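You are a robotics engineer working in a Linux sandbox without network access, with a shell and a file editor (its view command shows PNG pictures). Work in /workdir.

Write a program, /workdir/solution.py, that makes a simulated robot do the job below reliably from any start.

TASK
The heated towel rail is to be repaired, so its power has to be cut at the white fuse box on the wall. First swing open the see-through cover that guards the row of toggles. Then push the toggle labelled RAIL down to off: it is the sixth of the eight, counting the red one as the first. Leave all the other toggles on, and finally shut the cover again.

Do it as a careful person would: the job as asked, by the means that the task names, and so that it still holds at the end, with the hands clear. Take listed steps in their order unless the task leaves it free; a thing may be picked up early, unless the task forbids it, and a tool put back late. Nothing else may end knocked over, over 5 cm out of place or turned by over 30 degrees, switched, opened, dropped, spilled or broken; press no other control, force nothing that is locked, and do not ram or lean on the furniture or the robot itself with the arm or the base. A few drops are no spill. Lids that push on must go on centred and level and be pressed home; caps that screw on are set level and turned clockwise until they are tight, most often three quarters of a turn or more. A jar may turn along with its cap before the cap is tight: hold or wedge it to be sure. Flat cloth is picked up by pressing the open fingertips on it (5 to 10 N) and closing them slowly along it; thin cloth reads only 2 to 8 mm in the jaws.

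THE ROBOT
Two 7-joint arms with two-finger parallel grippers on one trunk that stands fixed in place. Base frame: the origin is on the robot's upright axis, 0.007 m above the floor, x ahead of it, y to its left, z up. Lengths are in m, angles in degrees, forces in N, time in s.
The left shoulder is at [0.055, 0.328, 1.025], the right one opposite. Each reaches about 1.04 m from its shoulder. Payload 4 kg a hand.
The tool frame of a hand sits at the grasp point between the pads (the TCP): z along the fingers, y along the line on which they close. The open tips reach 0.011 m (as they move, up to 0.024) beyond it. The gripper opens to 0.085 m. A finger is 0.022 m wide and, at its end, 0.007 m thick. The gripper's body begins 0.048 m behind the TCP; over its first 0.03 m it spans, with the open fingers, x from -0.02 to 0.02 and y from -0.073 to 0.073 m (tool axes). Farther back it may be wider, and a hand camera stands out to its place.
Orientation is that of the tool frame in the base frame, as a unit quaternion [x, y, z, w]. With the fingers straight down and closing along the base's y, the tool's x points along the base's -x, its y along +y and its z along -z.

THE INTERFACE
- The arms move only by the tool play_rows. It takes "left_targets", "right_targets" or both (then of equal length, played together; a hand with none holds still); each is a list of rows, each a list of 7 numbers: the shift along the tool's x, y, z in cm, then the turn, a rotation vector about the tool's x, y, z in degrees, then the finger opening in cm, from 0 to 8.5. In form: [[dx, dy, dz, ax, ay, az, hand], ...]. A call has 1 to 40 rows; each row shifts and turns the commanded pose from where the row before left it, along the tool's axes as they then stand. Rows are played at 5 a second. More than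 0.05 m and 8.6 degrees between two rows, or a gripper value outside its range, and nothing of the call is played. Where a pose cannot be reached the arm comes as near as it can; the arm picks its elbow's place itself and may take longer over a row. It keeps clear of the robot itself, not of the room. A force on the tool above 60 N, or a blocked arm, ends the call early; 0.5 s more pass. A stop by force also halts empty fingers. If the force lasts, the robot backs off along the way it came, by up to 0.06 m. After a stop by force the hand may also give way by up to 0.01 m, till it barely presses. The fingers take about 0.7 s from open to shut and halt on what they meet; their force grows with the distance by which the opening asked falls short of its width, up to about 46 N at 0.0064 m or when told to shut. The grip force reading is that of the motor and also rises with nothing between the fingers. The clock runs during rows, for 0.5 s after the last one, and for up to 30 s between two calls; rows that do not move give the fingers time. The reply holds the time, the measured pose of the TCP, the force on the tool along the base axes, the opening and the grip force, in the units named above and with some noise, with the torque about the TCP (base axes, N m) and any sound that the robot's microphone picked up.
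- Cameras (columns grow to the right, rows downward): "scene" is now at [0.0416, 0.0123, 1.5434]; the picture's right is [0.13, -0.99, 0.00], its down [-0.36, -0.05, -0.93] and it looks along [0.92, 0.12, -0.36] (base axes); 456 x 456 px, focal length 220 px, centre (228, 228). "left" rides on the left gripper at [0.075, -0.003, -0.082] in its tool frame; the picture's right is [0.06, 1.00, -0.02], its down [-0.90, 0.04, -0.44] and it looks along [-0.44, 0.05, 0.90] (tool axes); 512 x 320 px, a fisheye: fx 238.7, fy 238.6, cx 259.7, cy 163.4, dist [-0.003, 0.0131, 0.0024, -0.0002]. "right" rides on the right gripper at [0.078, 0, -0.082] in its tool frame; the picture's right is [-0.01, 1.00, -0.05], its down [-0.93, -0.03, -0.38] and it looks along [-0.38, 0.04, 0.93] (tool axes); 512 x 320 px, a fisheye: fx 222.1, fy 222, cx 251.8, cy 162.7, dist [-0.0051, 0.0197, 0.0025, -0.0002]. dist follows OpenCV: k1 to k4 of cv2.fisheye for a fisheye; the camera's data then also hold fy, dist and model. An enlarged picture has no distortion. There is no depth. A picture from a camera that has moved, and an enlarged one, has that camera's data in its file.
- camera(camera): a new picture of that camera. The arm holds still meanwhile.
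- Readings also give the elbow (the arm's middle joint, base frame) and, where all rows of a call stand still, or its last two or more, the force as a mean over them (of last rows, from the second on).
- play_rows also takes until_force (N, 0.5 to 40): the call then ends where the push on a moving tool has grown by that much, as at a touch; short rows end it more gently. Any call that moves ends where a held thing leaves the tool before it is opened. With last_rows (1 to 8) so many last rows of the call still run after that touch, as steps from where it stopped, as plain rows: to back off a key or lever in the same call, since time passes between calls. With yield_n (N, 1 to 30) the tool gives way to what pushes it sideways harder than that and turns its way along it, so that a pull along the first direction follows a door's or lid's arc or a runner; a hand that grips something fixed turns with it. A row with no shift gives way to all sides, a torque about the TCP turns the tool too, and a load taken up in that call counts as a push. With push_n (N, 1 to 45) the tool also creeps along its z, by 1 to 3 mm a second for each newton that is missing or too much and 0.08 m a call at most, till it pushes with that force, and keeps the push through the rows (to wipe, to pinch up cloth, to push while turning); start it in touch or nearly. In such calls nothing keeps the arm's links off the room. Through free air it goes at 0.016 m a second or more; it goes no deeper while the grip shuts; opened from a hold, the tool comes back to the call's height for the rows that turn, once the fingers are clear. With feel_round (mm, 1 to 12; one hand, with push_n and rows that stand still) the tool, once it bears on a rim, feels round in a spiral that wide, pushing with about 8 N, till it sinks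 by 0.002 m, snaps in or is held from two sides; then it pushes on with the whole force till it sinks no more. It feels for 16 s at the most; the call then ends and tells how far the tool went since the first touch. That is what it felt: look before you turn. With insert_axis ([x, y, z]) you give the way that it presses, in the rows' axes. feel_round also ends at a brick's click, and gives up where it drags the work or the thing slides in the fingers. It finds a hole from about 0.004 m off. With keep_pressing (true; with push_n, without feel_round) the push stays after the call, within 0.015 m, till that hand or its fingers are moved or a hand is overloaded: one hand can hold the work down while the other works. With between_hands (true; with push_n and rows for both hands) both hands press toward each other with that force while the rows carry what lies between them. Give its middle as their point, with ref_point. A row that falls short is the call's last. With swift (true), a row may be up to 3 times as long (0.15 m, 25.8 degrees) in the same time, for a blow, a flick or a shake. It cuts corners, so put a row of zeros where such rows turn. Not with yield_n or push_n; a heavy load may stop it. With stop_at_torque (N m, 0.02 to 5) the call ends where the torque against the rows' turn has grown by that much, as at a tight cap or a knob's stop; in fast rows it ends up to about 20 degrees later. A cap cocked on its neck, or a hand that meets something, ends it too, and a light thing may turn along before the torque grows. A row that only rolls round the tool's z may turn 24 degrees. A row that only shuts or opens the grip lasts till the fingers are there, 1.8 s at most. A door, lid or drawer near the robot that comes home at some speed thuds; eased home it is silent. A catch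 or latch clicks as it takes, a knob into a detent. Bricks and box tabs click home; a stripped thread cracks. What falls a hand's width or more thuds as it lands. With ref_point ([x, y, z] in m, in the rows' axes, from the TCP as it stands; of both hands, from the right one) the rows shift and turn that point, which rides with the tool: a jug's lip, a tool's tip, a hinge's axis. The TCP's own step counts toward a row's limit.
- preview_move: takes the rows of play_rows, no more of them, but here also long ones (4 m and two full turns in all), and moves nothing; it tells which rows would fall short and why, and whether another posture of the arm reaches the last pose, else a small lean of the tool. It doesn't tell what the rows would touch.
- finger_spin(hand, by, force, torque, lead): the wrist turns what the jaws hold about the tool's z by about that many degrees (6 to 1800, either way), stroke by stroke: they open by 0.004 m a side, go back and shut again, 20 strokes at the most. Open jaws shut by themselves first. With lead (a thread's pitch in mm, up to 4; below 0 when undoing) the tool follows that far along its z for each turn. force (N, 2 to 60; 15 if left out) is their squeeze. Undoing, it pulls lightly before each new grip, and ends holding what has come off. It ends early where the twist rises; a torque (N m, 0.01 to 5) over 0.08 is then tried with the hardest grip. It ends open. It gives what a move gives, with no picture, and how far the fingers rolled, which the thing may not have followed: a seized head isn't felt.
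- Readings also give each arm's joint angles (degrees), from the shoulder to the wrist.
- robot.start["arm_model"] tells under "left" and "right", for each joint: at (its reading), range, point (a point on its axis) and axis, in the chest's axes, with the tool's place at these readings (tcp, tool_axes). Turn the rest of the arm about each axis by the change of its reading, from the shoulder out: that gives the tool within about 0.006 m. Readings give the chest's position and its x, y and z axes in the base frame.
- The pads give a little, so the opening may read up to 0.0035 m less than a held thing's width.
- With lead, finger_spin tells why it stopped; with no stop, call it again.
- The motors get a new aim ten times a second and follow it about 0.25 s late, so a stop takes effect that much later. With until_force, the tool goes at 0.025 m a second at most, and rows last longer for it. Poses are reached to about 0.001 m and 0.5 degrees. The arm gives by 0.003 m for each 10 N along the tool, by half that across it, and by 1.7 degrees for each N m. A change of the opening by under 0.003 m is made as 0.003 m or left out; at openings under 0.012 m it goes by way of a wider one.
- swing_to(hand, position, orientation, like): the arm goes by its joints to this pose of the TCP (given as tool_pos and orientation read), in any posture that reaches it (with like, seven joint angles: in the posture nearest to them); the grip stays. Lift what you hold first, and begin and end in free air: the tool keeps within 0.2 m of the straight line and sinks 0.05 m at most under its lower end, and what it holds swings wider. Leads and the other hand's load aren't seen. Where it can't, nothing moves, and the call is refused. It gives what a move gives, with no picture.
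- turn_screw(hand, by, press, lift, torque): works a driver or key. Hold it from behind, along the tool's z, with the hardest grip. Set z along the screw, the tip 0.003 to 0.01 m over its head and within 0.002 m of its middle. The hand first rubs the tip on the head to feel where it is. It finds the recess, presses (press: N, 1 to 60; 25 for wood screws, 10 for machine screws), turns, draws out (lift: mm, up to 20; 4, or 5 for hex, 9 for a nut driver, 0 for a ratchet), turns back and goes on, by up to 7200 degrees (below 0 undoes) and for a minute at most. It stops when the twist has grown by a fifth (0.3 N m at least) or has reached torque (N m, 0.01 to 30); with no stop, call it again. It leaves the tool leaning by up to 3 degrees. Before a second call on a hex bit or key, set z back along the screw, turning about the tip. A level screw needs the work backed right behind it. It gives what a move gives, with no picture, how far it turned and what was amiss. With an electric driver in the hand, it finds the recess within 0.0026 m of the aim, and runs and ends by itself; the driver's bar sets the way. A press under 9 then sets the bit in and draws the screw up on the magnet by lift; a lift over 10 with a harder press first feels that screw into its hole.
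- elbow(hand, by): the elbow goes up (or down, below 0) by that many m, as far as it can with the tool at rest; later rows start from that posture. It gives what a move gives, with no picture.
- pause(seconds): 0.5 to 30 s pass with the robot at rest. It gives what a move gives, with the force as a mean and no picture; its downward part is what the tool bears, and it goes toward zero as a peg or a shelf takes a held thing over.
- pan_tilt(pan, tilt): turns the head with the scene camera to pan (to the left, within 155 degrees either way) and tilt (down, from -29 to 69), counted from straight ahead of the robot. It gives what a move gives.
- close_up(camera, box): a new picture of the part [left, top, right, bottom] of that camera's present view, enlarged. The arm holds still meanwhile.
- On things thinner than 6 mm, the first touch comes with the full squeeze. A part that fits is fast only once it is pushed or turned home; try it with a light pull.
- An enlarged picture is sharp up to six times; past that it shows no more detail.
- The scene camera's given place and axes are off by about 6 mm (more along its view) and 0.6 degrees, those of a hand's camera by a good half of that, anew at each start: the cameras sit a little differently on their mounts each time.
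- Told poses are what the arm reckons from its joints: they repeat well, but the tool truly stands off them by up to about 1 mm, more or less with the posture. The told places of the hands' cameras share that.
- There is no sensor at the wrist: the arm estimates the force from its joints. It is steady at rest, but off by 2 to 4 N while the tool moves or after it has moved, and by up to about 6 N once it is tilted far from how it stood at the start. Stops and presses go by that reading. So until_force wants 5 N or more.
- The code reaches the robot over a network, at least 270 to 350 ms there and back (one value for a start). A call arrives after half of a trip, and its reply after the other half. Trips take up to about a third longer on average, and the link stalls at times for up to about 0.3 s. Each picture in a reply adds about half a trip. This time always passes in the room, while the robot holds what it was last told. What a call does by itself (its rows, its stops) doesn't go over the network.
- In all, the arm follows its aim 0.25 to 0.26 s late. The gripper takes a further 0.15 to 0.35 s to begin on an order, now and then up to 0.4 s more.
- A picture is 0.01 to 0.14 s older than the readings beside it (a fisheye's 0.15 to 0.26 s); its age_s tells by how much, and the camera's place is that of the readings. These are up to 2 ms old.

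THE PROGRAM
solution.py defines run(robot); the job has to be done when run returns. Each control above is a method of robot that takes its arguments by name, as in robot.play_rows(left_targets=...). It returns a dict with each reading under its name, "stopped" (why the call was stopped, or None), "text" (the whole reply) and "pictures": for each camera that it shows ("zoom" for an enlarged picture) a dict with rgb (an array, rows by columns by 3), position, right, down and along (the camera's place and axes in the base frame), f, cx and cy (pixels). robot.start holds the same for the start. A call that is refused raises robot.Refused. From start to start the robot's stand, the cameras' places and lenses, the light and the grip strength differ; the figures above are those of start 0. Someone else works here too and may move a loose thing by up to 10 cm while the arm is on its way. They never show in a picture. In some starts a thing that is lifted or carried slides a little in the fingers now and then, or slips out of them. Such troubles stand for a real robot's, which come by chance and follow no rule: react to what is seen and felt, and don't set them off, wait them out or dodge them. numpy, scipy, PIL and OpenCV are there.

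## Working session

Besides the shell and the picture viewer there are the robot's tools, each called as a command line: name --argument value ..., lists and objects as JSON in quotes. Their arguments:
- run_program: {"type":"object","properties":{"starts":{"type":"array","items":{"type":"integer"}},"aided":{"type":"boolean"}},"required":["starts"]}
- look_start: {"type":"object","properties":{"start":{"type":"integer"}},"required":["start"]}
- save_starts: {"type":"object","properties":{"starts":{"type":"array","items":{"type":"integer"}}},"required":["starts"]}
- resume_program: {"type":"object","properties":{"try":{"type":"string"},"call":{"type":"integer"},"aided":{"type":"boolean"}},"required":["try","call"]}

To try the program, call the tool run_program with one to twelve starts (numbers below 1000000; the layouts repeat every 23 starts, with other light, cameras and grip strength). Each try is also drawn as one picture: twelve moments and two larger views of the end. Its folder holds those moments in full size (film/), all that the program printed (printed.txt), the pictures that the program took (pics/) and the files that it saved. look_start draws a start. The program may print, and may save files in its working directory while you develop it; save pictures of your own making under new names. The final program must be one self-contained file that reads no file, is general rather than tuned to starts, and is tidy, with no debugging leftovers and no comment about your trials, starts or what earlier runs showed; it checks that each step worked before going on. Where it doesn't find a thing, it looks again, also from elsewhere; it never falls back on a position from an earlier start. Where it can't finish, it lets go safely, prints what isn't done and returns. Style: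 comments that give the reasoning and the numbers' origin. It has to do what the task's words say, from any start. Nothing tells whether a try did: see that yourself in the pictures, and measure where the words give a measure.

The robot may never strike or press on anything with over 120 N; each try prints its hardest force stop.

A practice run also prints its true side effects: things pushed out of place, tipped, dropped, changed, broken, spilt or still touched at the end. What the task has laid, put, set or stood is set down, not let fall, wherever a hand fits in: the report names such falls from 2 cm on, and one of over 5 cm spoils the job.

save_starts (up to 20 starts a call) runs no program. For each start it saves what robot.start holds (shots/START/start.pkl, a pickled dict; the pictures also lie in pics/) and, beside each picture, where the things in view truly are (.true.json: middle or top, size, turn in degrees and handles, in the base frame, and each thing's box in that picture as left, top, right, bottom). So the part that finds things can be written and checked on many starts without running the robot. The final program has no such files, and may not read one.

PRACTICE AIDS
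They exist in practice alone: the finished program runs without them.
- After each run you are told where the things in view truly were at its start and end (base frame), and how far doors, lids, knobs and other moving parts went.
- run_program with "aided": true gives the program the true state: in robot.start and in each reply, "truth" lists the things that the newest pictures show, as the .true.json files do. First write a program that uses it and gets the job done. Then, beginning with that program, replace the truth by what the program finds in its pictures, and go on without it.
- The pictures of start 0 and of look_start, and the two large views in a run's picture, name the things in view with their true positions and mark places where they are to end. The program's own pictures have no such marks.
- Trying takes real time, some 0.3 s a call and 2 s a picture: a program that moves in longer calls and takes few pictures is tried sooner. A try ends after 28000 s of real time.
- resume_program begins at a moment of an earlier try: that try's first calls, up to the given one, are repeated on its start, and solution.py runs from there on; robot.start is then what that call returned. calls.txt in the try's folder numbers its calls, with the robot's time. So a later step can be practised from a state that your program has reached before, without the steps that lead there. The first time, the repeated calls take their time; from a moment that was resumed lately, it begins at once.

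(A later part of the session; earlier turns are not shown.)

```bash
cd /workdir && sed -n 420,760p solution.py
```

```text
        """Add a picture of the row to the fit; False if it doesn't show the row or doesn't agree."""
        sized = len(self.traced) > 1        # till then the box may hang a fifth farther off
        view = self.look_at_row(camera, 1.1 if sized or camera == "scene" else 1.6)
        rough = snap_to_row(view, self.box) if sized else find_row(view, self.box.scale)
        edges = None if rough is None else trace_slots(view, rough)
        if edges is None:
            return False
        box, mounts, miss = adjust(self.box, self.traced + [(view, edges)])
        if miss > 0.7 or any(np.abs(mounts[c] / MOUNT_SIGMA[c]).max() > 4.5 for c in mounts):
            return False
        self.box, self.mounts = box, mounts
        self.traced.append((view, edges))
        return True

    def match_cover(self, camera, low, high):
        """The (score, angle) at which the cover fits this camera's picture best, between two angles."""
        angles = np.arange(max(low, -1.0), high, 0.1)
        corners = [(u, n, z) for u in (370, 430) for n in (-30, 30) for z in (-45, 45)]
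        view = self.look_at(camera, np.concatenate([self.box.point(corners, a) for a in angles[::10]]))
        scores = cover_scores(view.moved(self.mounts[camera]), self.box, angles)
        return float(scores.max()), float(angles[scores.argmax()])

    def find_cover(self, camera, low, high):
        """The cover's angle: between these two if it fits there, else wherever it fits best; or None."""
        score, angle = self.match_cover(camera, low, high)
        if score > SURE_MATCH:
            return angle
        # Clutter may fit nearly as well as a cover seen from behind, so the expected place gets a lead.
        quarters = ((-1, 25), (22, 50), (47, 78), (75, 112))
        score, angle = max((score + 0.1, angle), *(self.match_cover(camera, *part) for part in quarters))
        return angle if score > FAIR_MATCH else None

    def toggles(self):
        """For each toggle, as the head sees it: 1 if plainly on, -1 if plainly off, else 0."""
        view = self.look_at_row("scene").moved(self.mounts["scene"])
        readings = np.array([toggle_reading(view, self.box, k) for k in range(len(SLOT_U))])
        return np.sign(readings) * (np.abs(readings) > 0.25)


# ------------------------------------------------------------------------------------ moving

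def shortfall(value, wanted, scale):
    """A cost that is 0 at the wanted value and above, and 1 at one scale below it."""
    return (np.maximum(wanted - value, 0.0) / scale) ** 2


def steps(start, poses, longest):
    """The straight way through the poses as (shift, turn) steps in base axes, each of a row's size."""
    for end in poses:
        shift, turn = end[0] - start[0], (end[1] * start[1].inv()).as_rotvec(degrees=True)
        count = int(max(np.linalg.norm(shift) / longest, np.linalg.norm(turn) / 7.0)) + 1
        yield from [(shift / count, turn / count)] * count
        start = end


def legs(start, end):
    """The straight way, cut into [from, to] pairs of poses 0.12 m and 35 degrees apart at most."""
    shift, turn = end[0] - start[0], (end[1] * start[1].inv()).as_rotvec(degrees=True)
    count = int(max(np.linalg.norm(shift) / 0.12, np.linalg.norm(turn) / 35.0)) + 1
    poses = [(start[0] + share * shift, Rotation.from_rotvec(share * turn, degrees=True) * start[1])
             for share in np.linspace(0.0, 1.0, count + 1)]
    return [poses[k:k + 2] for k in range(count)]


def swing_costs(postures, others):
    """A cost for going from each posture to each of the others: small changes are nearly free."""
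    # The joints that bend throw the tool farther off its spot than those that twist.
    size = (((postures[:, None] - others) / [150, 45, 150, 45, 100, 40, 100]) ** 2).sum(axis=2)
    return size + size ** 3


def ball_angles(rotation):
    """The z-y-z angles of a ball joint."""
    m = rotation.as_matrix()
    return np.degrees([np.arctan2(m[:, 1, 2], m[:, 0, 2]), np.arccos(np.clip(m[:, 2, 2], -1.0, 1.0)),
                       np.arctan2(m[:, 2, 1], -m[:, 2, 0])]).T


class Linkage:
    """An arm as two links between ball joints, good to a centimetre. A pose is (position, Rotation)."""

    def __init__(self, start, hand):
        model = start["arm_model"][hand]
        shoulder, elbow, wrist = (np.array(model["point"][k]) for k in (1, 3, 5))
        self.shoulder = start["chest position"] + shoulder @ np.array(start["chest axes"])
        self.upper, self.fore, self.hand = np.linalg.norm(np.diff([shoulder, elbow, wrist, model["tcp"]], axis=0),
                                                          axis=1)
        self.limits = np.array(model["range"])[:, 1]
        self.sense = np.array(JOINT_SENSE[hand])

    def wrist(self, pose):
        return pose[0] - pose[1].apply(self.hand * UP)

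    def slack(self, pose):
        """By how much the wrist could still go out from the shoulder at this pose."""
        return self.upper + self.fore - np.linalg.norm(self.wrist(pose) - self.shoulder)

    def easiest(self, options, least_slack=LEAST_SLACK):
        """Of (pose, awkwardness), the best (pose, cost) in reach, else the one nearest to it."""
        def cost(pose, awkwardness):
            slack = self.slack(pose)
            if slack < least_slack:
                return 1000.0 - slack
            return awkwardness + shortfall(slack, 0.07, 0.04)       # a bent elbow is worth some slant

        return min(((pose, cost(pose, awkwardness)) for pose, awkwardness in options), key=lambda o: o[1])

    def places(self, postures):
        """The elbows, wrists, TCPs and tool orientations for rows of joint angles."""
        q = np.radians(postures * self.sense)
        upper = Rotation.from_euler("ZYZ", q[:, :3])
        fore = upper * Rotation.from_euler("Y", q[:, 3:4])
        tools = fore * Rotation.from_euler("ZYZ", q[:, 4:]) * TOOL_AT_ZERO
        elbows = self.shoulder + upper.apply(self.upper * UP)
        wrists = elbows + fore.apply(self.fore * UP)
        return elbows, wrists, wrists + tools.apply(self.hand * UP), tools

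    def stepped(self, postures, shift, turn):
        """The postures after a row, which the arm makes by the least travel of its joints."""
        def change(q):
            nudged = q[:, None] + np.vstack([np.zeros(7), np.degrees(1e-4) * np.eye(7)])
            tips, tools = self.places(nudged.reshape(-1, 7))[2:]
            first = np.arange(len(tips)) // 8 * 8
            moves = np.hstack([tips - tips[first], (tools * tools[first].inv()).as_rotvec()]) / 1e-4
            moves = moves.reshape(-1, 8, 6)[:, 1:]
            damped = np.linalg.inv(moves.transpose(0, 2, 1) @ moves + 1e-5 * np.eye(6))
            return np.degrees(moves @ damped @ np.append(shift, np.radians(turn)))

        return postures + change(postures + change(postures) / 2)

    def postures(self, pose):
        """Rows of joint angles that give this pose: the elbow all round, each ball joint both ways."""
        reach = self.wrist(pose) - self.shoulder
        length, line = min(np.linalg.norm(reach), self.upper + self.fore - 0.001), unit(reach)
        along = (self.upper ** 2 - self.fore ** 2 + length ** 2) / (2 * length)
        side = unit(np.cross(line, UP))
        bulge = Rotation.from_rotvec(np.outer(np.arange(0, 360, 5), line), degrees=True).apply(side)
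        elbows = along * line + np.sqrt(self.upper ** 2 - along ** 2) * bulge
        pin = np.cross(bulge, line)
        upper, fore = (Rotation.from_matrix(np.stack([np.cross(pin, z), pin, z], axis=-1))
                       for z in (unit(elbows), unit(length * line - elbows)))
        q = np.column_stack([ball_angles(upper), np.degrees((upper.inv() * fore).magnitude()),
                             ball_angles(fore.inv() * pose[1] * TOOL_AT_ZERO.inv())])
        for ball in (slice(0, 3), slice(4, 7)):
            flipped = q.copy()
            flipped[:, ball] = q[:, ball] * [1, -1, 1] - np.sign(q[:, ball]) * [180, 0, 180]
            q = np.concatenate([q, flipped])
        return q[(np.abs(q) < self.limits + 10.0).all(axis=1)] * self.sense


class Arm:
    """Moves one arm. The room tells how far points are off the wall, the furniture and the cover."""

    def __init__(self, robot, hand, room):
        self.robot, self.hand, self.room = robot, hand, room
        self.links = Linkage(robot.start, hand)
        self.reading = robot.start
        self.jaws = WIDE_JAWS
        self.aim = None         # where the last rows were to end, if they weren't stopped
        self.rest = None        # where it waits, hanging down, once it has been made ready
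        self.way_back = []      # the poses by which it leaves its present work
        position, orientation = self.pose
        picture = robot.start["pictures"][hand]
        self.eye = orientation.inv().apply(picture["position"] - position)
        self.gaze = orientation.inv().apply(np.array(picture["along"]))

    @property
    def pose(self):
        return (np.array(self.reading[f"{self.hand}_tool_pos"]),
                Rotation.from_quat(self.reading[f"{self.hand}_orientation"]))

    @property
    def joints(self):
        return np.array(self.reading[f"{self.hand}_joint angles"])

    @property
    def width(self):
        return self.reading[f"{self.hand}_grip_width"]

    def place_of(self, tool_point):
        position, orientation = self.pose
        return position + orientation.apply(tool_point)

    def is_at(self, pose, within):
        position, orientation = self.pose
        return (np.linalg.norm(position - pose[0]) < within
                and np.degrees((orientation.inv() * pose[1]).magnitude()) < 2.5)

    # Over many rows the elbow wanders, till it meets the furniture beside the robot or a joint comes
    # to its end. So a long way goes in legs, between which the posture is set right, the tool at rest.

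    def strain(self, postures):
        """A cost for each posture: for joints near their ends, a straight wrist, an elbow near wall or neck."""
        elbows = self.links.places(postures)[0]
        margin = np.delete(self.links.limits - np.abs(postures), 3, axis=1).min(axis=1)     # the bend is given
        return (shortfall(margin, 35.0, 15.0) + shortfall(margin, 5.0, 1.0)
                + shortfall(np.abs(postures[:, 5]), 18.0, 12.0)
                + shortfall(self.room.off_furniture(elbows), ELBOW_CLEARANCE + 0.1, 0.04)
                + shortfall(self.room.off_furniture(elbows), ELBOW_CLEARANCE, 0.005)
                + shortfall(np.linalg.norm(elbows[:, :2], axis=1), NECK_CLEARANCE + 0.07, 0.025))

    def outlook(self, postures, leg, plan):
        """For each posture, the worst strain on the leg, plus the least cost of the planned legs after it."""
        costs = np.zeros(len(postures))
        for shift, turn in steps(leg[0], leg[1:], 0.025):
            before, postures = postures, self.links.stepped(postures, shift, turn)
            racing = (np.abs(postures - before).max(axis=1) / 25.0) ** 2
            costs = np.maximum(costs, self.strain(postures) + racing)
        next_postures, next_costs = plan[0]
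        return min(len(leg) - 1, 3) * costs + (swing_costs(postures, next_postures) + next_costs).min(axis=1)

    def travel(self, pose, work=(), most=np.inf):
        """Go through free air to where the work begins, unless it costs more than most; True if it did."""
        way = legs(self.pose, pose)
        ahead = [[pose, *work]] + (legs([pose, *work][-1], self.rest) if self.rest else [])
        firsts, last = [self.links.postures(leg[0]) for leg in way + ahead], self.links.postures(ahead[-1][-1])
        if self.links.slack(pose) < 0.0 or not all(len(postures) for postures in [*firsts, last]):
            return False
        # For each leg, the postures from which it may begin and what all that follows then costs.
        # It has to end as it began: with the wrist bent backward, the joints beside it have no room left.
        plan = [(last, 50.0 * (last[:, 5] < 0))]
        for leg, postures in reversed(list(zip(way + ahead, firsts))):
            plan.insert(0, (postures, self.outlook(postures, leg, plan)))
        if (plan[0][1] + swing_costs(self.joints[None], plan[0][0])).min() > most:
            return False
        for k, leg in enumerate(way):
            self.settle(leg, plan[k:])
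            if not self.follow(leg[1:], step=0.035):
                return False
        if work:
            self.settle(ahead[0], plan[len(way):])
        return self.is_at(pose, 0.01)

    def settle(self, leg, plan):
        """Swing on the spot into a posture that suits the leg, if that is clearly better than staying."""
        postures, costs = plan[0]
        for _ in range(3):      # a swing may be refused, or end short of the posture asked
            totals = costs + swing_costs(self.joints[None], postures)[0]
            better = np.argsort(totals)[:np.sum(totals + 1.0 < self.outlook(self.joints[None], leg, plan[1:]))]
            posture = next(filter(self.may_swing, postures[better]), None)
            if posture is None:
                return
            with contextlib.suppress(self.robot.Refused):
                self.reading = self.robot.swing_to(hand=self.hand, position=leg[0][0].tolist(),
                                                   orientation=leg[0][1].as_quat().tolist(), like=posture.tolist())

    def may_swing(self, posture):
        """Whether the straight way in the joints is clear, and well within what swing_to allows."""
        elbows, wrists, tips, tools = self.links.places(np.linspace(self.joints, posture, 25))
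        if (np.linalg.norm(tips - np.linspace(tips[0], tips[-1], 25), axis=1).max() > 0.15
                or tips[:, 2].min() < tips[[0, -1], 2].min() - 0.035):
            return False
        parts = [tips, tips + tools.apply(self.eye), wrists]
        gaps = [self.room.off_furniture(elbows) - ELBOW_CLEARANCE]
        gaps += [off(part) - HAND_CLEARANCE for part in parts
                 for off in (self.room.off_wall, self.room.off_furniture, self.room.off_cover)]
        gaps += [np.linalg.norm(part[:, :2], axis=1) - NECK_CLEARANCE for part in parts + [elbows]]
        # What begins nearer than that may not come nearer still.
        return all(gap.min() > min(0.0, gap[0] - 0.01) for gap in gaps)

    def make_ready(self, position):
        """Take the hanging hand to its resting place, and there roll it till its camera is on the left."""
        hanging = tool_orientation(0.0, -90.0)
        roll = (hanging.inv() * self.pose[1]).as_rotvec(degrees=True)[2]
        if abs(self.joints[6] - self.links.sense[6] * roll) > 180.0:    # the last joint must go the long way
            roll -= np.copysign(360.0, roll)
        for share in (1.0, 0.5, 0.0):
            pose = position, hanging * Rotation.from_euler("z", share * roll, degrees=True)
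            if not self.is_at(pose, 0.01):
                self.travel(pose)
        self.rest = position, hanging
        self.withdraw()

    def withdraw(self):
        """Leave the work the way it came, and go to rest."""
        way, self.way_back = self.way_back, []
        if way and not self.follow(way, step=0.012):
            self.follow(way[-1:], step=0.012)
        if self.rest and not any(self.is_at(self.rest, 0.02) or self.travel(self.rest) for _ in range(2)):
            raise Trouble(f"the {self.hand} arm did not get to its rest")

    def play(self, rows, **options):
        """Play rows of shift and turn at the present opening; True if they weren't cut short."""
        rows = [[*map(float, row), 100.0 * self.jaws] for row in rows]
        for k in range(0, len(rows), 40):
            self.reading = self.robot.play_rows(**{f"{self.hand}_targets": rows[k:k + 40]}, **options)
            if self.reading["stopped"] or "out of reach" in self.reading["text"]:
                return False
        return True

    def follow(self, poses, step=0.02, loaded=False, **options):
        """Go through the poses in rows of at most step; True if they weren't stopped.

        Rows add to the commanded pose. Under load they are counted from the last aim: counted from
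        the measured pose, what the arm has given way would be added again with each call.
        """
        start = self.aim if loaded and self.aim else self.pose
        rows, axes = [], start[1]
        for shift, turn in steps(start, poses, step):
            rows.append(axes.inv().apply([100.0 * shift, turn]).ravel())
            axes = Rotation.from_rotvec(turn, degrees=True) * axes
        self.aim = poses[-1] if self.play(rows, **options) else None
        return self.aim is not None

    def creep(self, poses):
        """Go the last centimetres, halting at a touch; True if it came to the last pose."""
        # 10 N is clear of the 2 to 4 N by which the force reading wanders in motion.
        if self.follow(poses, step=0.005, until_force=10) and not self.is_at(poses[-1], 0.001):
            self.follow(poses[-1:], step=0.002, until_force=10)
        return self.is_at(poses[-1], 0.003)

    def push(self, direction, force, free_way, step):
        """Push until the force has grown by that much; True if it did. The stop eases it off again."""
        position, orientation = self.pose
        # At its softest the outstretched arm gives about 1.6 mm for each newton.
        goal = position + direction * (free_way + 0.0016 * force)
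        step = max(step, np.linalg.norm(goal - position) / 39)      # one call: the growth counts per call
        return not self.follow([(goal, orientation)], step=step, until_force=force)

    def bear_down(self, past):
        """Press the upper pad down ever harder, then lift it; True if it came to a stop soon past that height.

        The outstretched arm drags sideways nearly as hard as it presses. until_force would count that
        too and give up early; push_n counts only the push along its axis.
        """
        down = self.pose[1].inv().apply(-UP)
        unloaded, height = self.reading[f"{self.hand}_force"][2], np.inf
        for force in (14, 23, 32, 39, 39, 45, 45):      # a switch may need 36 N; the reading wanders by 4
            self.play([np.zeros(6)] * 12, push_n=float(min(unloaded + force, 45)), insert_axis=down.tolist())
            before, height = height, self.place_of(PAD_CORNER)[2] + self.width / 2 - past
            # In one such call it sinks 38 mm or more through free air, and under 1 mm on something firm.
            slipped, stalled = height < -0.025, height < 0.0 and before - height < 0.001
            if slipped or stalled:
                break
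        # The arm is now sprung by up to 6 cm: ease off by the centimetre, till the hand follows.
        pressed, self.aim = self.pose[0][2], None
        for _ in range(8):
            if self.pose[0][2] < pressed + 0.006:
                self.play([np.append(-down, np.zeros(3))])
        return stalled and not slipped
```

```bash
cd /workdir && sed -n 760,1085p solution.py
```

```text
    def set_jaws(self, opening):
        self.jaws = opening
        self.play([np.zeros(6)])


# ----------------------------------------------------------------------------------- the job

def fin_slack(angle):
    """The reach to be kept in hand at the fin: more where the cover has to be pressed home."""
    return np.interp(angle, [30.0, 60.0], [0.022, LEAST_SLACK])


class Job:
    def __init__(self, robot):
        self.sight = Sight(robot)
        self.arms = [Arm(robot, hand, self) for hand in HANDS]
        self.angle = 0.0        # the cover's, as last seen or felt
        self.spot = OPENING_SPOT
        self.spans = {}         # for each arm, the cover's angles between which it reaches the fin

    @property
    def box(self):
        return self.sight.box

    def off_wall(self, points):
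        return (points - self.box.hinge) @ self.box.out

    def off_furniture(self, points):
        u, n, _ = self.box.local(points).T
        return np.hypot(np.maximum(FURNITURE_U - u, 0.0), np.maximum(n - FURNITURE_N, 0.0)) * self.box.mm

    def off_cover(self, points):
        local = self.box.local(points, self.angle)
        return np.linalg.norm(local - np.clip(local, TRAY[0], TRAY[1]), axis=-1) * self.box.mm

    def resting_place(self, arm):
        """Near where the hand hangs: low enough for the head to see over the wrist, and with room to roll."""
        u, n, z = self.box.local(arm.pose[0])
        # The camera's bracket sweeps 0.14 m; only the wall within 0.45 m of the box is taken to be flat.
        return self.box.point((min(u, 720.0), max(n, 240.0), min(z, -350.0)))

    def handy_heading(self, arm, point):
        """A heading that keeps the wrist bent, and away from its camera: there its joints have room."""
        return min(bearing(point - arm.links.shoulder) - self.box.yaw - 22.0, 20.0)

    # Finding the box

    def locate(self):
        if not self.sight.search([0]):
            # A forearm may hide the row: going down by its thickness takes it out of the line of sight.
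            for arm in self.arms:
                position, orientation = arm.pose
                arm.creep([(position - 0.12 * UP, orientation)])
            if not self.sight.search([0, 25, -25, 70, -70]):
                raise Trouble("the fuse box was not found")
        self.angle = self.see_cover(-1.0, 25.0)     # most likely shut or ajar
        self.survey(self.scout())
        for arm in self.arms:
            reached = [a for a in np.arange(0.0, WIDE_OPEN + 0.5) if self.reaches_fin(arm, a)]
            if reached:
                self.spans[arm] = min(reached), max(reached)
        if not any(low == 0.0 for low, _ in self.spans.values()):
            raise Trouble("the cover's handle is out of reach")
        # Each hand that will be needed looks now, while the cover leaves it room.
        self.survey(min(self.spans, key=lambda arm: (self.short_of(arm, 0.0), arm.rest is None)))
        self.survey(self.toggle_arm())

    def scout(self):
        """The arm on the hinge's side, which will be needed in any case."""
        open_fin = self.box.point(FIN_MIDDLE, WIDE_OPEN)
        return min(self.arms, key=lambda arm: np.linalg.norm(open_fin - arm.links.shoulder))

    def see_cover(self, low, high):
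        """The cover's angle as the head sees it; failing that, as a hand does from beyond its sweep."""
        angle = self.sight.find_cover("scene", low, high)
        if angle is None:
            arm = self.scout()
            arm.make_ready(self.resting_place(arm))
            for swing in (0, -10):
                if angle is None and arm.travel(self.viewpoint(arm, swing, 0, TRAY[1][0]), most=MAX_STRAIN):
                    self.sight.measure(arm.hand)
                    angle = self.sight.find_cover(arm.hand, low, high)
            arm.withdraw()
        if angle is None:
            raise Trouble("the cover's handle was not seen")
        return angle

    def viewpoint(self, arm, swing, roll, jut):
        """A pose from which the hand's camera looks at the row, clear of a cover that juts out so far."""
        middle = self.box.point((SLOT_U.mean(), FACE_N, ON_Z))
        heading = np.clip(bearing(middle - arm.links.shoulder) - self.box.yaw - 10.0, 5.0, 46.0) + swing
        # 0.14 m before the cover's edge leaves room for the fin and the open fingers.
        clearance = max(0.2, jut * self.box.mm + 0.14)
        options = []
        for pitch in range(-20, 26, 5):
            facing = tool_orientation(self.box.yaw + heading, pitch, roll)
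            position, gaze = middle - facing.apply(arm.eye), facing.apply(arm.gaze)
            nearest = (clearance - self.off_wall(position)) / -(gaze @ self.box.out)
            # Looking up gains reach, but bends the wrist backward; from farther off there is less to see.
            options += [((position - (nearest + back) * gaze, facing), ((pitch + 8) / 15) ** 2 + (back / 0.06) ** 2)
                        for back in np.arange(0.0, 0.25, 0.02)]
        return arm.links.easiest(options, 0.04)[0]

    def survey(self, arm):
        """Look at the row with a hand turned three ways: that tells its camera's mount from the box's place."""
        if self.sight.count(arm.hand) >= 3:
            return
        arm.make_ready(self.resting_place(arm))
        jut = TRAY[1][0] * np.sin(np.radians(self.angle)) if self.angle < OPEN_ENOUGH else 0.0
        for swing, roll in ((0, 0), (-12, 35), (3, -35), (20, 40), (20, 0), (0, 55), (-12, -25), (10, 20)):
            if arm.travel(self.viewpoint(arm, swing, roll, jut), most=MAX_STRAIN):
                self.sight.measure(arm.hand)
            if self.sight.count(arm.hand) >= 4:
                break
        arm.withdraw()
        if self.sight.count(arm.hand) < 3:
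            raise Trouble(f"the {arm.hand} hand's camera did not make out the toggles")

    # The cover

    def fin_pose(self, arm, angle, offset=0.0):
        """The pose that pinches the fin at that angle of the cover, or stands off it."""
        point = self.box.point(self.spot, angle) + offset
        options = []
        handy = self.handy_heading(arm, point)
        # Toward the hinge it may lean by 5 degrees only, or the fingertips' corner would meet the cover.
        steepest = MAX_HEADING if np.linalg.norm(offset) > 0.02 else min(MAX_HEADING, MAX_LEAN - angle)
        for heading in np.arange(steepest, max(-5.5 - angle, -25.0), -1.0):
            facing = tool_orientation(self.box.yaw + heading)
            # Leaning more than 80 degrees brings the fingers near the cover's edge: only reach is worth that.
            options.append(((point - facing.apply(PINCH), facing),
                            ((heading - handy) / 25.0) ** 2 + shortfall(80.0, heading + angle, 40.0)))
        return arm.links.easiest(options, fin_slack(angle))[0]

    def reaches_fin(self, arm, angle):
        return arm.links.slack(self.fin_pose(arm, angle)) >= fin_slack(angle)

    def way_to_fin(self, arm, angle):
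        """Poses from 0.15 m off to the fin: along the fingers, but never from behind the cover's plane."""
        _, facing = self.fin_pose(arm, angle)
        yaw = min(bearing(facing.apply(UP)), self.box.yaw - angle + 80.0)
        return [self.fin_pose(arm, angle, -gap * level(yaw)) for gap in (0.15, 0.06, 0.03, 0.0)]

    def holds_fin(self, arm):
        # The pads give by up to 3.5 mm.
        return abs(arm.width - (FIN[1][2] - FIN[0][2]) * self.box.mm) < 0.005

    def felt_angle(self, arm):
        return bearing(self.box.local(arm.place_of(PINCH))) - bearing(self.spot)

    def take_fin(self, arm, end):
        """Go up to the fin, check its place from there and pinch it; True if it is held."""
        way = self.way_to_fin(arm, self.angle)
        arc = [self.fin_pose(arm, a) for a in np.linspace(self.angle, end, int(abs(end - self.angle) / 8.0) + 2)]
        if not arm.travel(way[0], way[1:2] + arc + self.way_to_fin(arm, end)[1::-1]):
            return False
        arm.jaws, arm.way_back = FIN_JAWS, way[:1]
        arm.follow(way[1:2])
        # The hand's camera tells the angle only where the fin's path runs across its view.
        if bearing(way[1][1].apply(UP)) - self.box.yaw + self.angle > 55.0:
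            score, angle = self.sight.match_cover(arm.hand, self.angle - 4.0, self.angle + 4.0)
            if score > FAIR_MATCH:
                self.angle = angle
                way = self.way_to_fin(arm, self.angle)
        arm.way_back = way[2::-1]
        if not arm.creep(way[2:]):
            return False
        arm.set_jaws(0.0)
        return self.holds_fin(arm)

    def lead(self, arm, end):
        """Lead the held fin along its arc; True if it is still held."""
        angle, wider = self.angle, 0.0
        checks = [a for a in (NEARLY_SHUT, 28.0, 54.0, 80.0) if min(angle, end) < a < max(angle, end)]
        for stop in sorted(checks, reverse=bool(end < angle)) + [end]:
            # Ease it out of the catch, and go slowly where the arm nears its full stretch.
            step = 0.003 if max(angle, stop) <= NEARLY_SHUT else 0.01 if max(angle, stop) > 80.0 else 0.025
            angles = np.linspace(angle, stop, int(abs(stop - angle) / 2.5) + 2)[1:]
            outward = level(self.box.yaw - angles - 90.0)
            poses = [self.fin_pose(arm, a, wider * r) for a, r in zip(angles, outward)]
            if arm.follow(poses, step, loaded=True):
                # The fin may creep between the pads; what the arm gives way tells the arc's true radius.
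                wider = np.clip(wider + (arm.pose[0] - poses[-1][0]) @ outward[-1], -0.015, 0.015)
            if not self.holds_fin(arm) or abs(self.felt_angle(arm) - stop) > 8.0:
                return False
            angle = stop
        return True

    def swing(self, arm, end):
        """Take the held cover to that angle, pressing it home if it is to be shut; True if still held."""
        held = self.lead(arm, max(end, NEARLY_SHUT))
        if held and end == 0.0:
            for force in (12, 25, 40):      # no harder than the catch needs; it may need 36 N
                arm.push(-self.box.out, force, 0.025, step=0.002)
                if "click" in arm.reading["text"]:
                    break
        if arm.aim and np.linalg.norm(arm.aim[0] - arm.pose[0]) < 0.02:
            arm.follow([arm.pose], loaded=True)     # slacken, or the arm would flick the cover as it lets go
        self.angle = self.felt_angle(arm)
        arm.way_back = self.way_to_fin(arm, self.angle)[2::-1]
        return held

    def short_of(self, arm, angle):
        return abs(np.clip(angle, *self.spans[arm]) - angle)

    def next_stroke(self, goal):
        """The arm that takes the cover nearest the goal, and the angle at which it is to let go."""
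        able = [arm for arm in self.spans if self.short_of(arm, max(self.angle, 0.0)) < 1.5]
        if not able:
            raise Trouble("the cover's handle is out of reach")
        arm = min(able, key=lambda a: (self.short_of(a, goal), a.rest is None))
        if self.short_of(arm, goal) == 0.0:
            return arm, goal
        # Hand over well within what both arms reach, but early: half open, the cover points at the head.
        lows, highs = zip(*self.spans.values())
        return arm, min((max(lows) + min(highs)) / 2, max(lows) + 18.0)

    def move_cover(self, goal, within):
        for _ in range(6):      # two strokes at most, and some to spare for a miss or a slip
            if abs(max(self.angle, 0.0) - goal) < within:       # less than shut is an error of sight
                return
            arm, end = self.next_stroke(goal)
            self.survey(arm)
            led = self.take_fin(arm, end) and self.swing(arm, end)
            arm.set_jaws(FIN_JAWS)
            arm.withdraw()
            seen = self.see_cover(self.angle - 5.0, self.angle + 5.0)
            # A cover that stands out from the wall is felt better than it is seen, unless it has moved since.
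            if not led or end == 0.0 or abs(seen - self.angle) > 4.5:
                self.angle = seen

    def open_cover(self):
        self.move_cover(max(high for _, high in self.spans.values()), 5.0)
        if self.angle < OPEN_ENOUGH:
            raise Trouble(f"the cover opened by only {self.angle:.0f} degrees")

    def shut_cover(self):
        self.spot = SHUTTING_SPOT
        self.move_cover(0.0, SHUT_WITHIN)
        if self.angle >= SHUT_WITHIN:
            raise Trouble(f"the cover stays open by {self.angle:.0f} degrees")

    # The toggle

    def toggle_pose(self, arm, gap=0.002):
        """The (pose, cost) with a finger above and one below the toggle, the tips that far off the face.

        The upper finger's flat rubber pad does the pushing: a finger's sloping back would slide off.
        """
        options, handy = [], min(self.handy_heading(arm, self.box.point((SLOT_U[RAIL], 0.0, 0.0))), 12.0)
        for heading in np.arange(2.0, MAX_HEADING + 0.5):
            # Square to the wall the tip's middle belongs over the toggle; at 45 degrees, its corner.
            aside = TOGGLE_HALF_WIDTH * (1.0 - heading / 45.0)
            corner = self.box.point((SLOT_U[RAIL] + aside, FACE_N, TOGGLE_JAWS_Z)) + gap * self.box.out
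            # Pointing up gains reach, but each degree takes the upper tip 0.5 mm back off the toggle.
            for pitch in range(7):
                facing = tool_orientation(self.box.yaw + heading, pitch)
                options.append(((corner - facing.apply(PAD_CORNER), facing),
                                ((heading - handy) / 25.0) ** 2 + (pitch / 2.5) ** 2))
        return arm.links.easiest(options)

    def push_toggle(self, arm, gap):
        """One go at the toggle; True if it was felt to come to a stop at the slot's lower end."""
        position, facing = self.toggle_pose(arm, gap)[0]
        back = -facing.apply(UP)
        way = [(position + distance * back, facing) for distance in (0.16, 0.035, 0.0)]
        if not arm.travel(way[0], way[1:]):
            return False
        arm.jaws, arm.way_back = TOGGLE_JAWS, way[1::-1]
        arm.follow(way[1:2])
        # A touch in the last 8 mm is the breaker's face; the toggle's tip would be met sooner.
        if not (arm.creep(way[1:]) or arm.is_at(way[-1], 0.008)):
            return False
        felt_off = arm.bear_down(self.box.point((0.0, 0.0, (ON_Z + OFF_Z) / 2 + TOGGLE_HALF_HEIGHT))[2])
        # Draw out level with the toggle as it now stands, so that the lower finger can't lift it.
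        drop = (arm.pose[0][2] - position[2]) * UP
        arm.way_back = [(place + drop, facing) for place, _ in way[1::-1]]
        return felt_off

    def toggle_arm(self):
        """The arm that gets at the toggle best; an idle one only if it does so clearly better."""
        arm = min(self.arms, key=lambda a: self.toggle_pose(a)[1] + 0.8 * (a.rest is None))
        if arm.links.slack(self.toggle_pose(arm)[0]) < LEAST_SLACK:
            raise Trouble("the toggle is out of reach")
        return arm

    def switch_off(self):
        arm = self.toggle_arm()
        self.survey(arm)
        for gap in (0.002, -0.001, -0.003):     # after a miss, reach deeper
            felt_off = self.push_toggle(arm, gap)
            arm.withdraw()
            seen = self.sight.toggles()
            if felt_off and seen[RAIL] <= 0:    # only the feel tells that it has gone all the way
                break
        else:
            if seen[RAIL] >= 0:
                raise Trouble("the RAIL toggle did not go down")
            print("The RAIL toggle looks to be off, but it was not felt to come to its end.")
        if (np.delete(seen, RAIL) < 0).any():
            print("Another toggle looks to be off as well.")

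    def let_go(self):
        """Release the fin, if it is held, and take both hands clear."""
        for arm in self.arms:
            if arm.jaws == 0.0:
                arm.set_jaws(FIN_JAWS)
                self.angle = self.felt_angle(arm)
                arm.way_back = self.way_to_fin(arm, self.angle)[2::-1]
            arm.withdraw()


def run(robot):
    job = Job(robot)
    stages = [("find the fuse box", job.locate), ("open the cover", job.open_cover),
              ("switch RAIL off", job.switch_off), ("shut the cover", job.shut_cover)]
    for k, (_, stage) in enumerate(stages):
        try:
            stage()
        except (Trouble, robot.Refused) as trouble:
            print(f"Stopped: {trouble}. Not done: {', '.join(name for name, _ in stages[k:])}.")
            with contextlib.suppress(Trouble, robot.Refused):
                job.let_go()
            return
    print("Done: RAIL is off and the cover is shut.")
```

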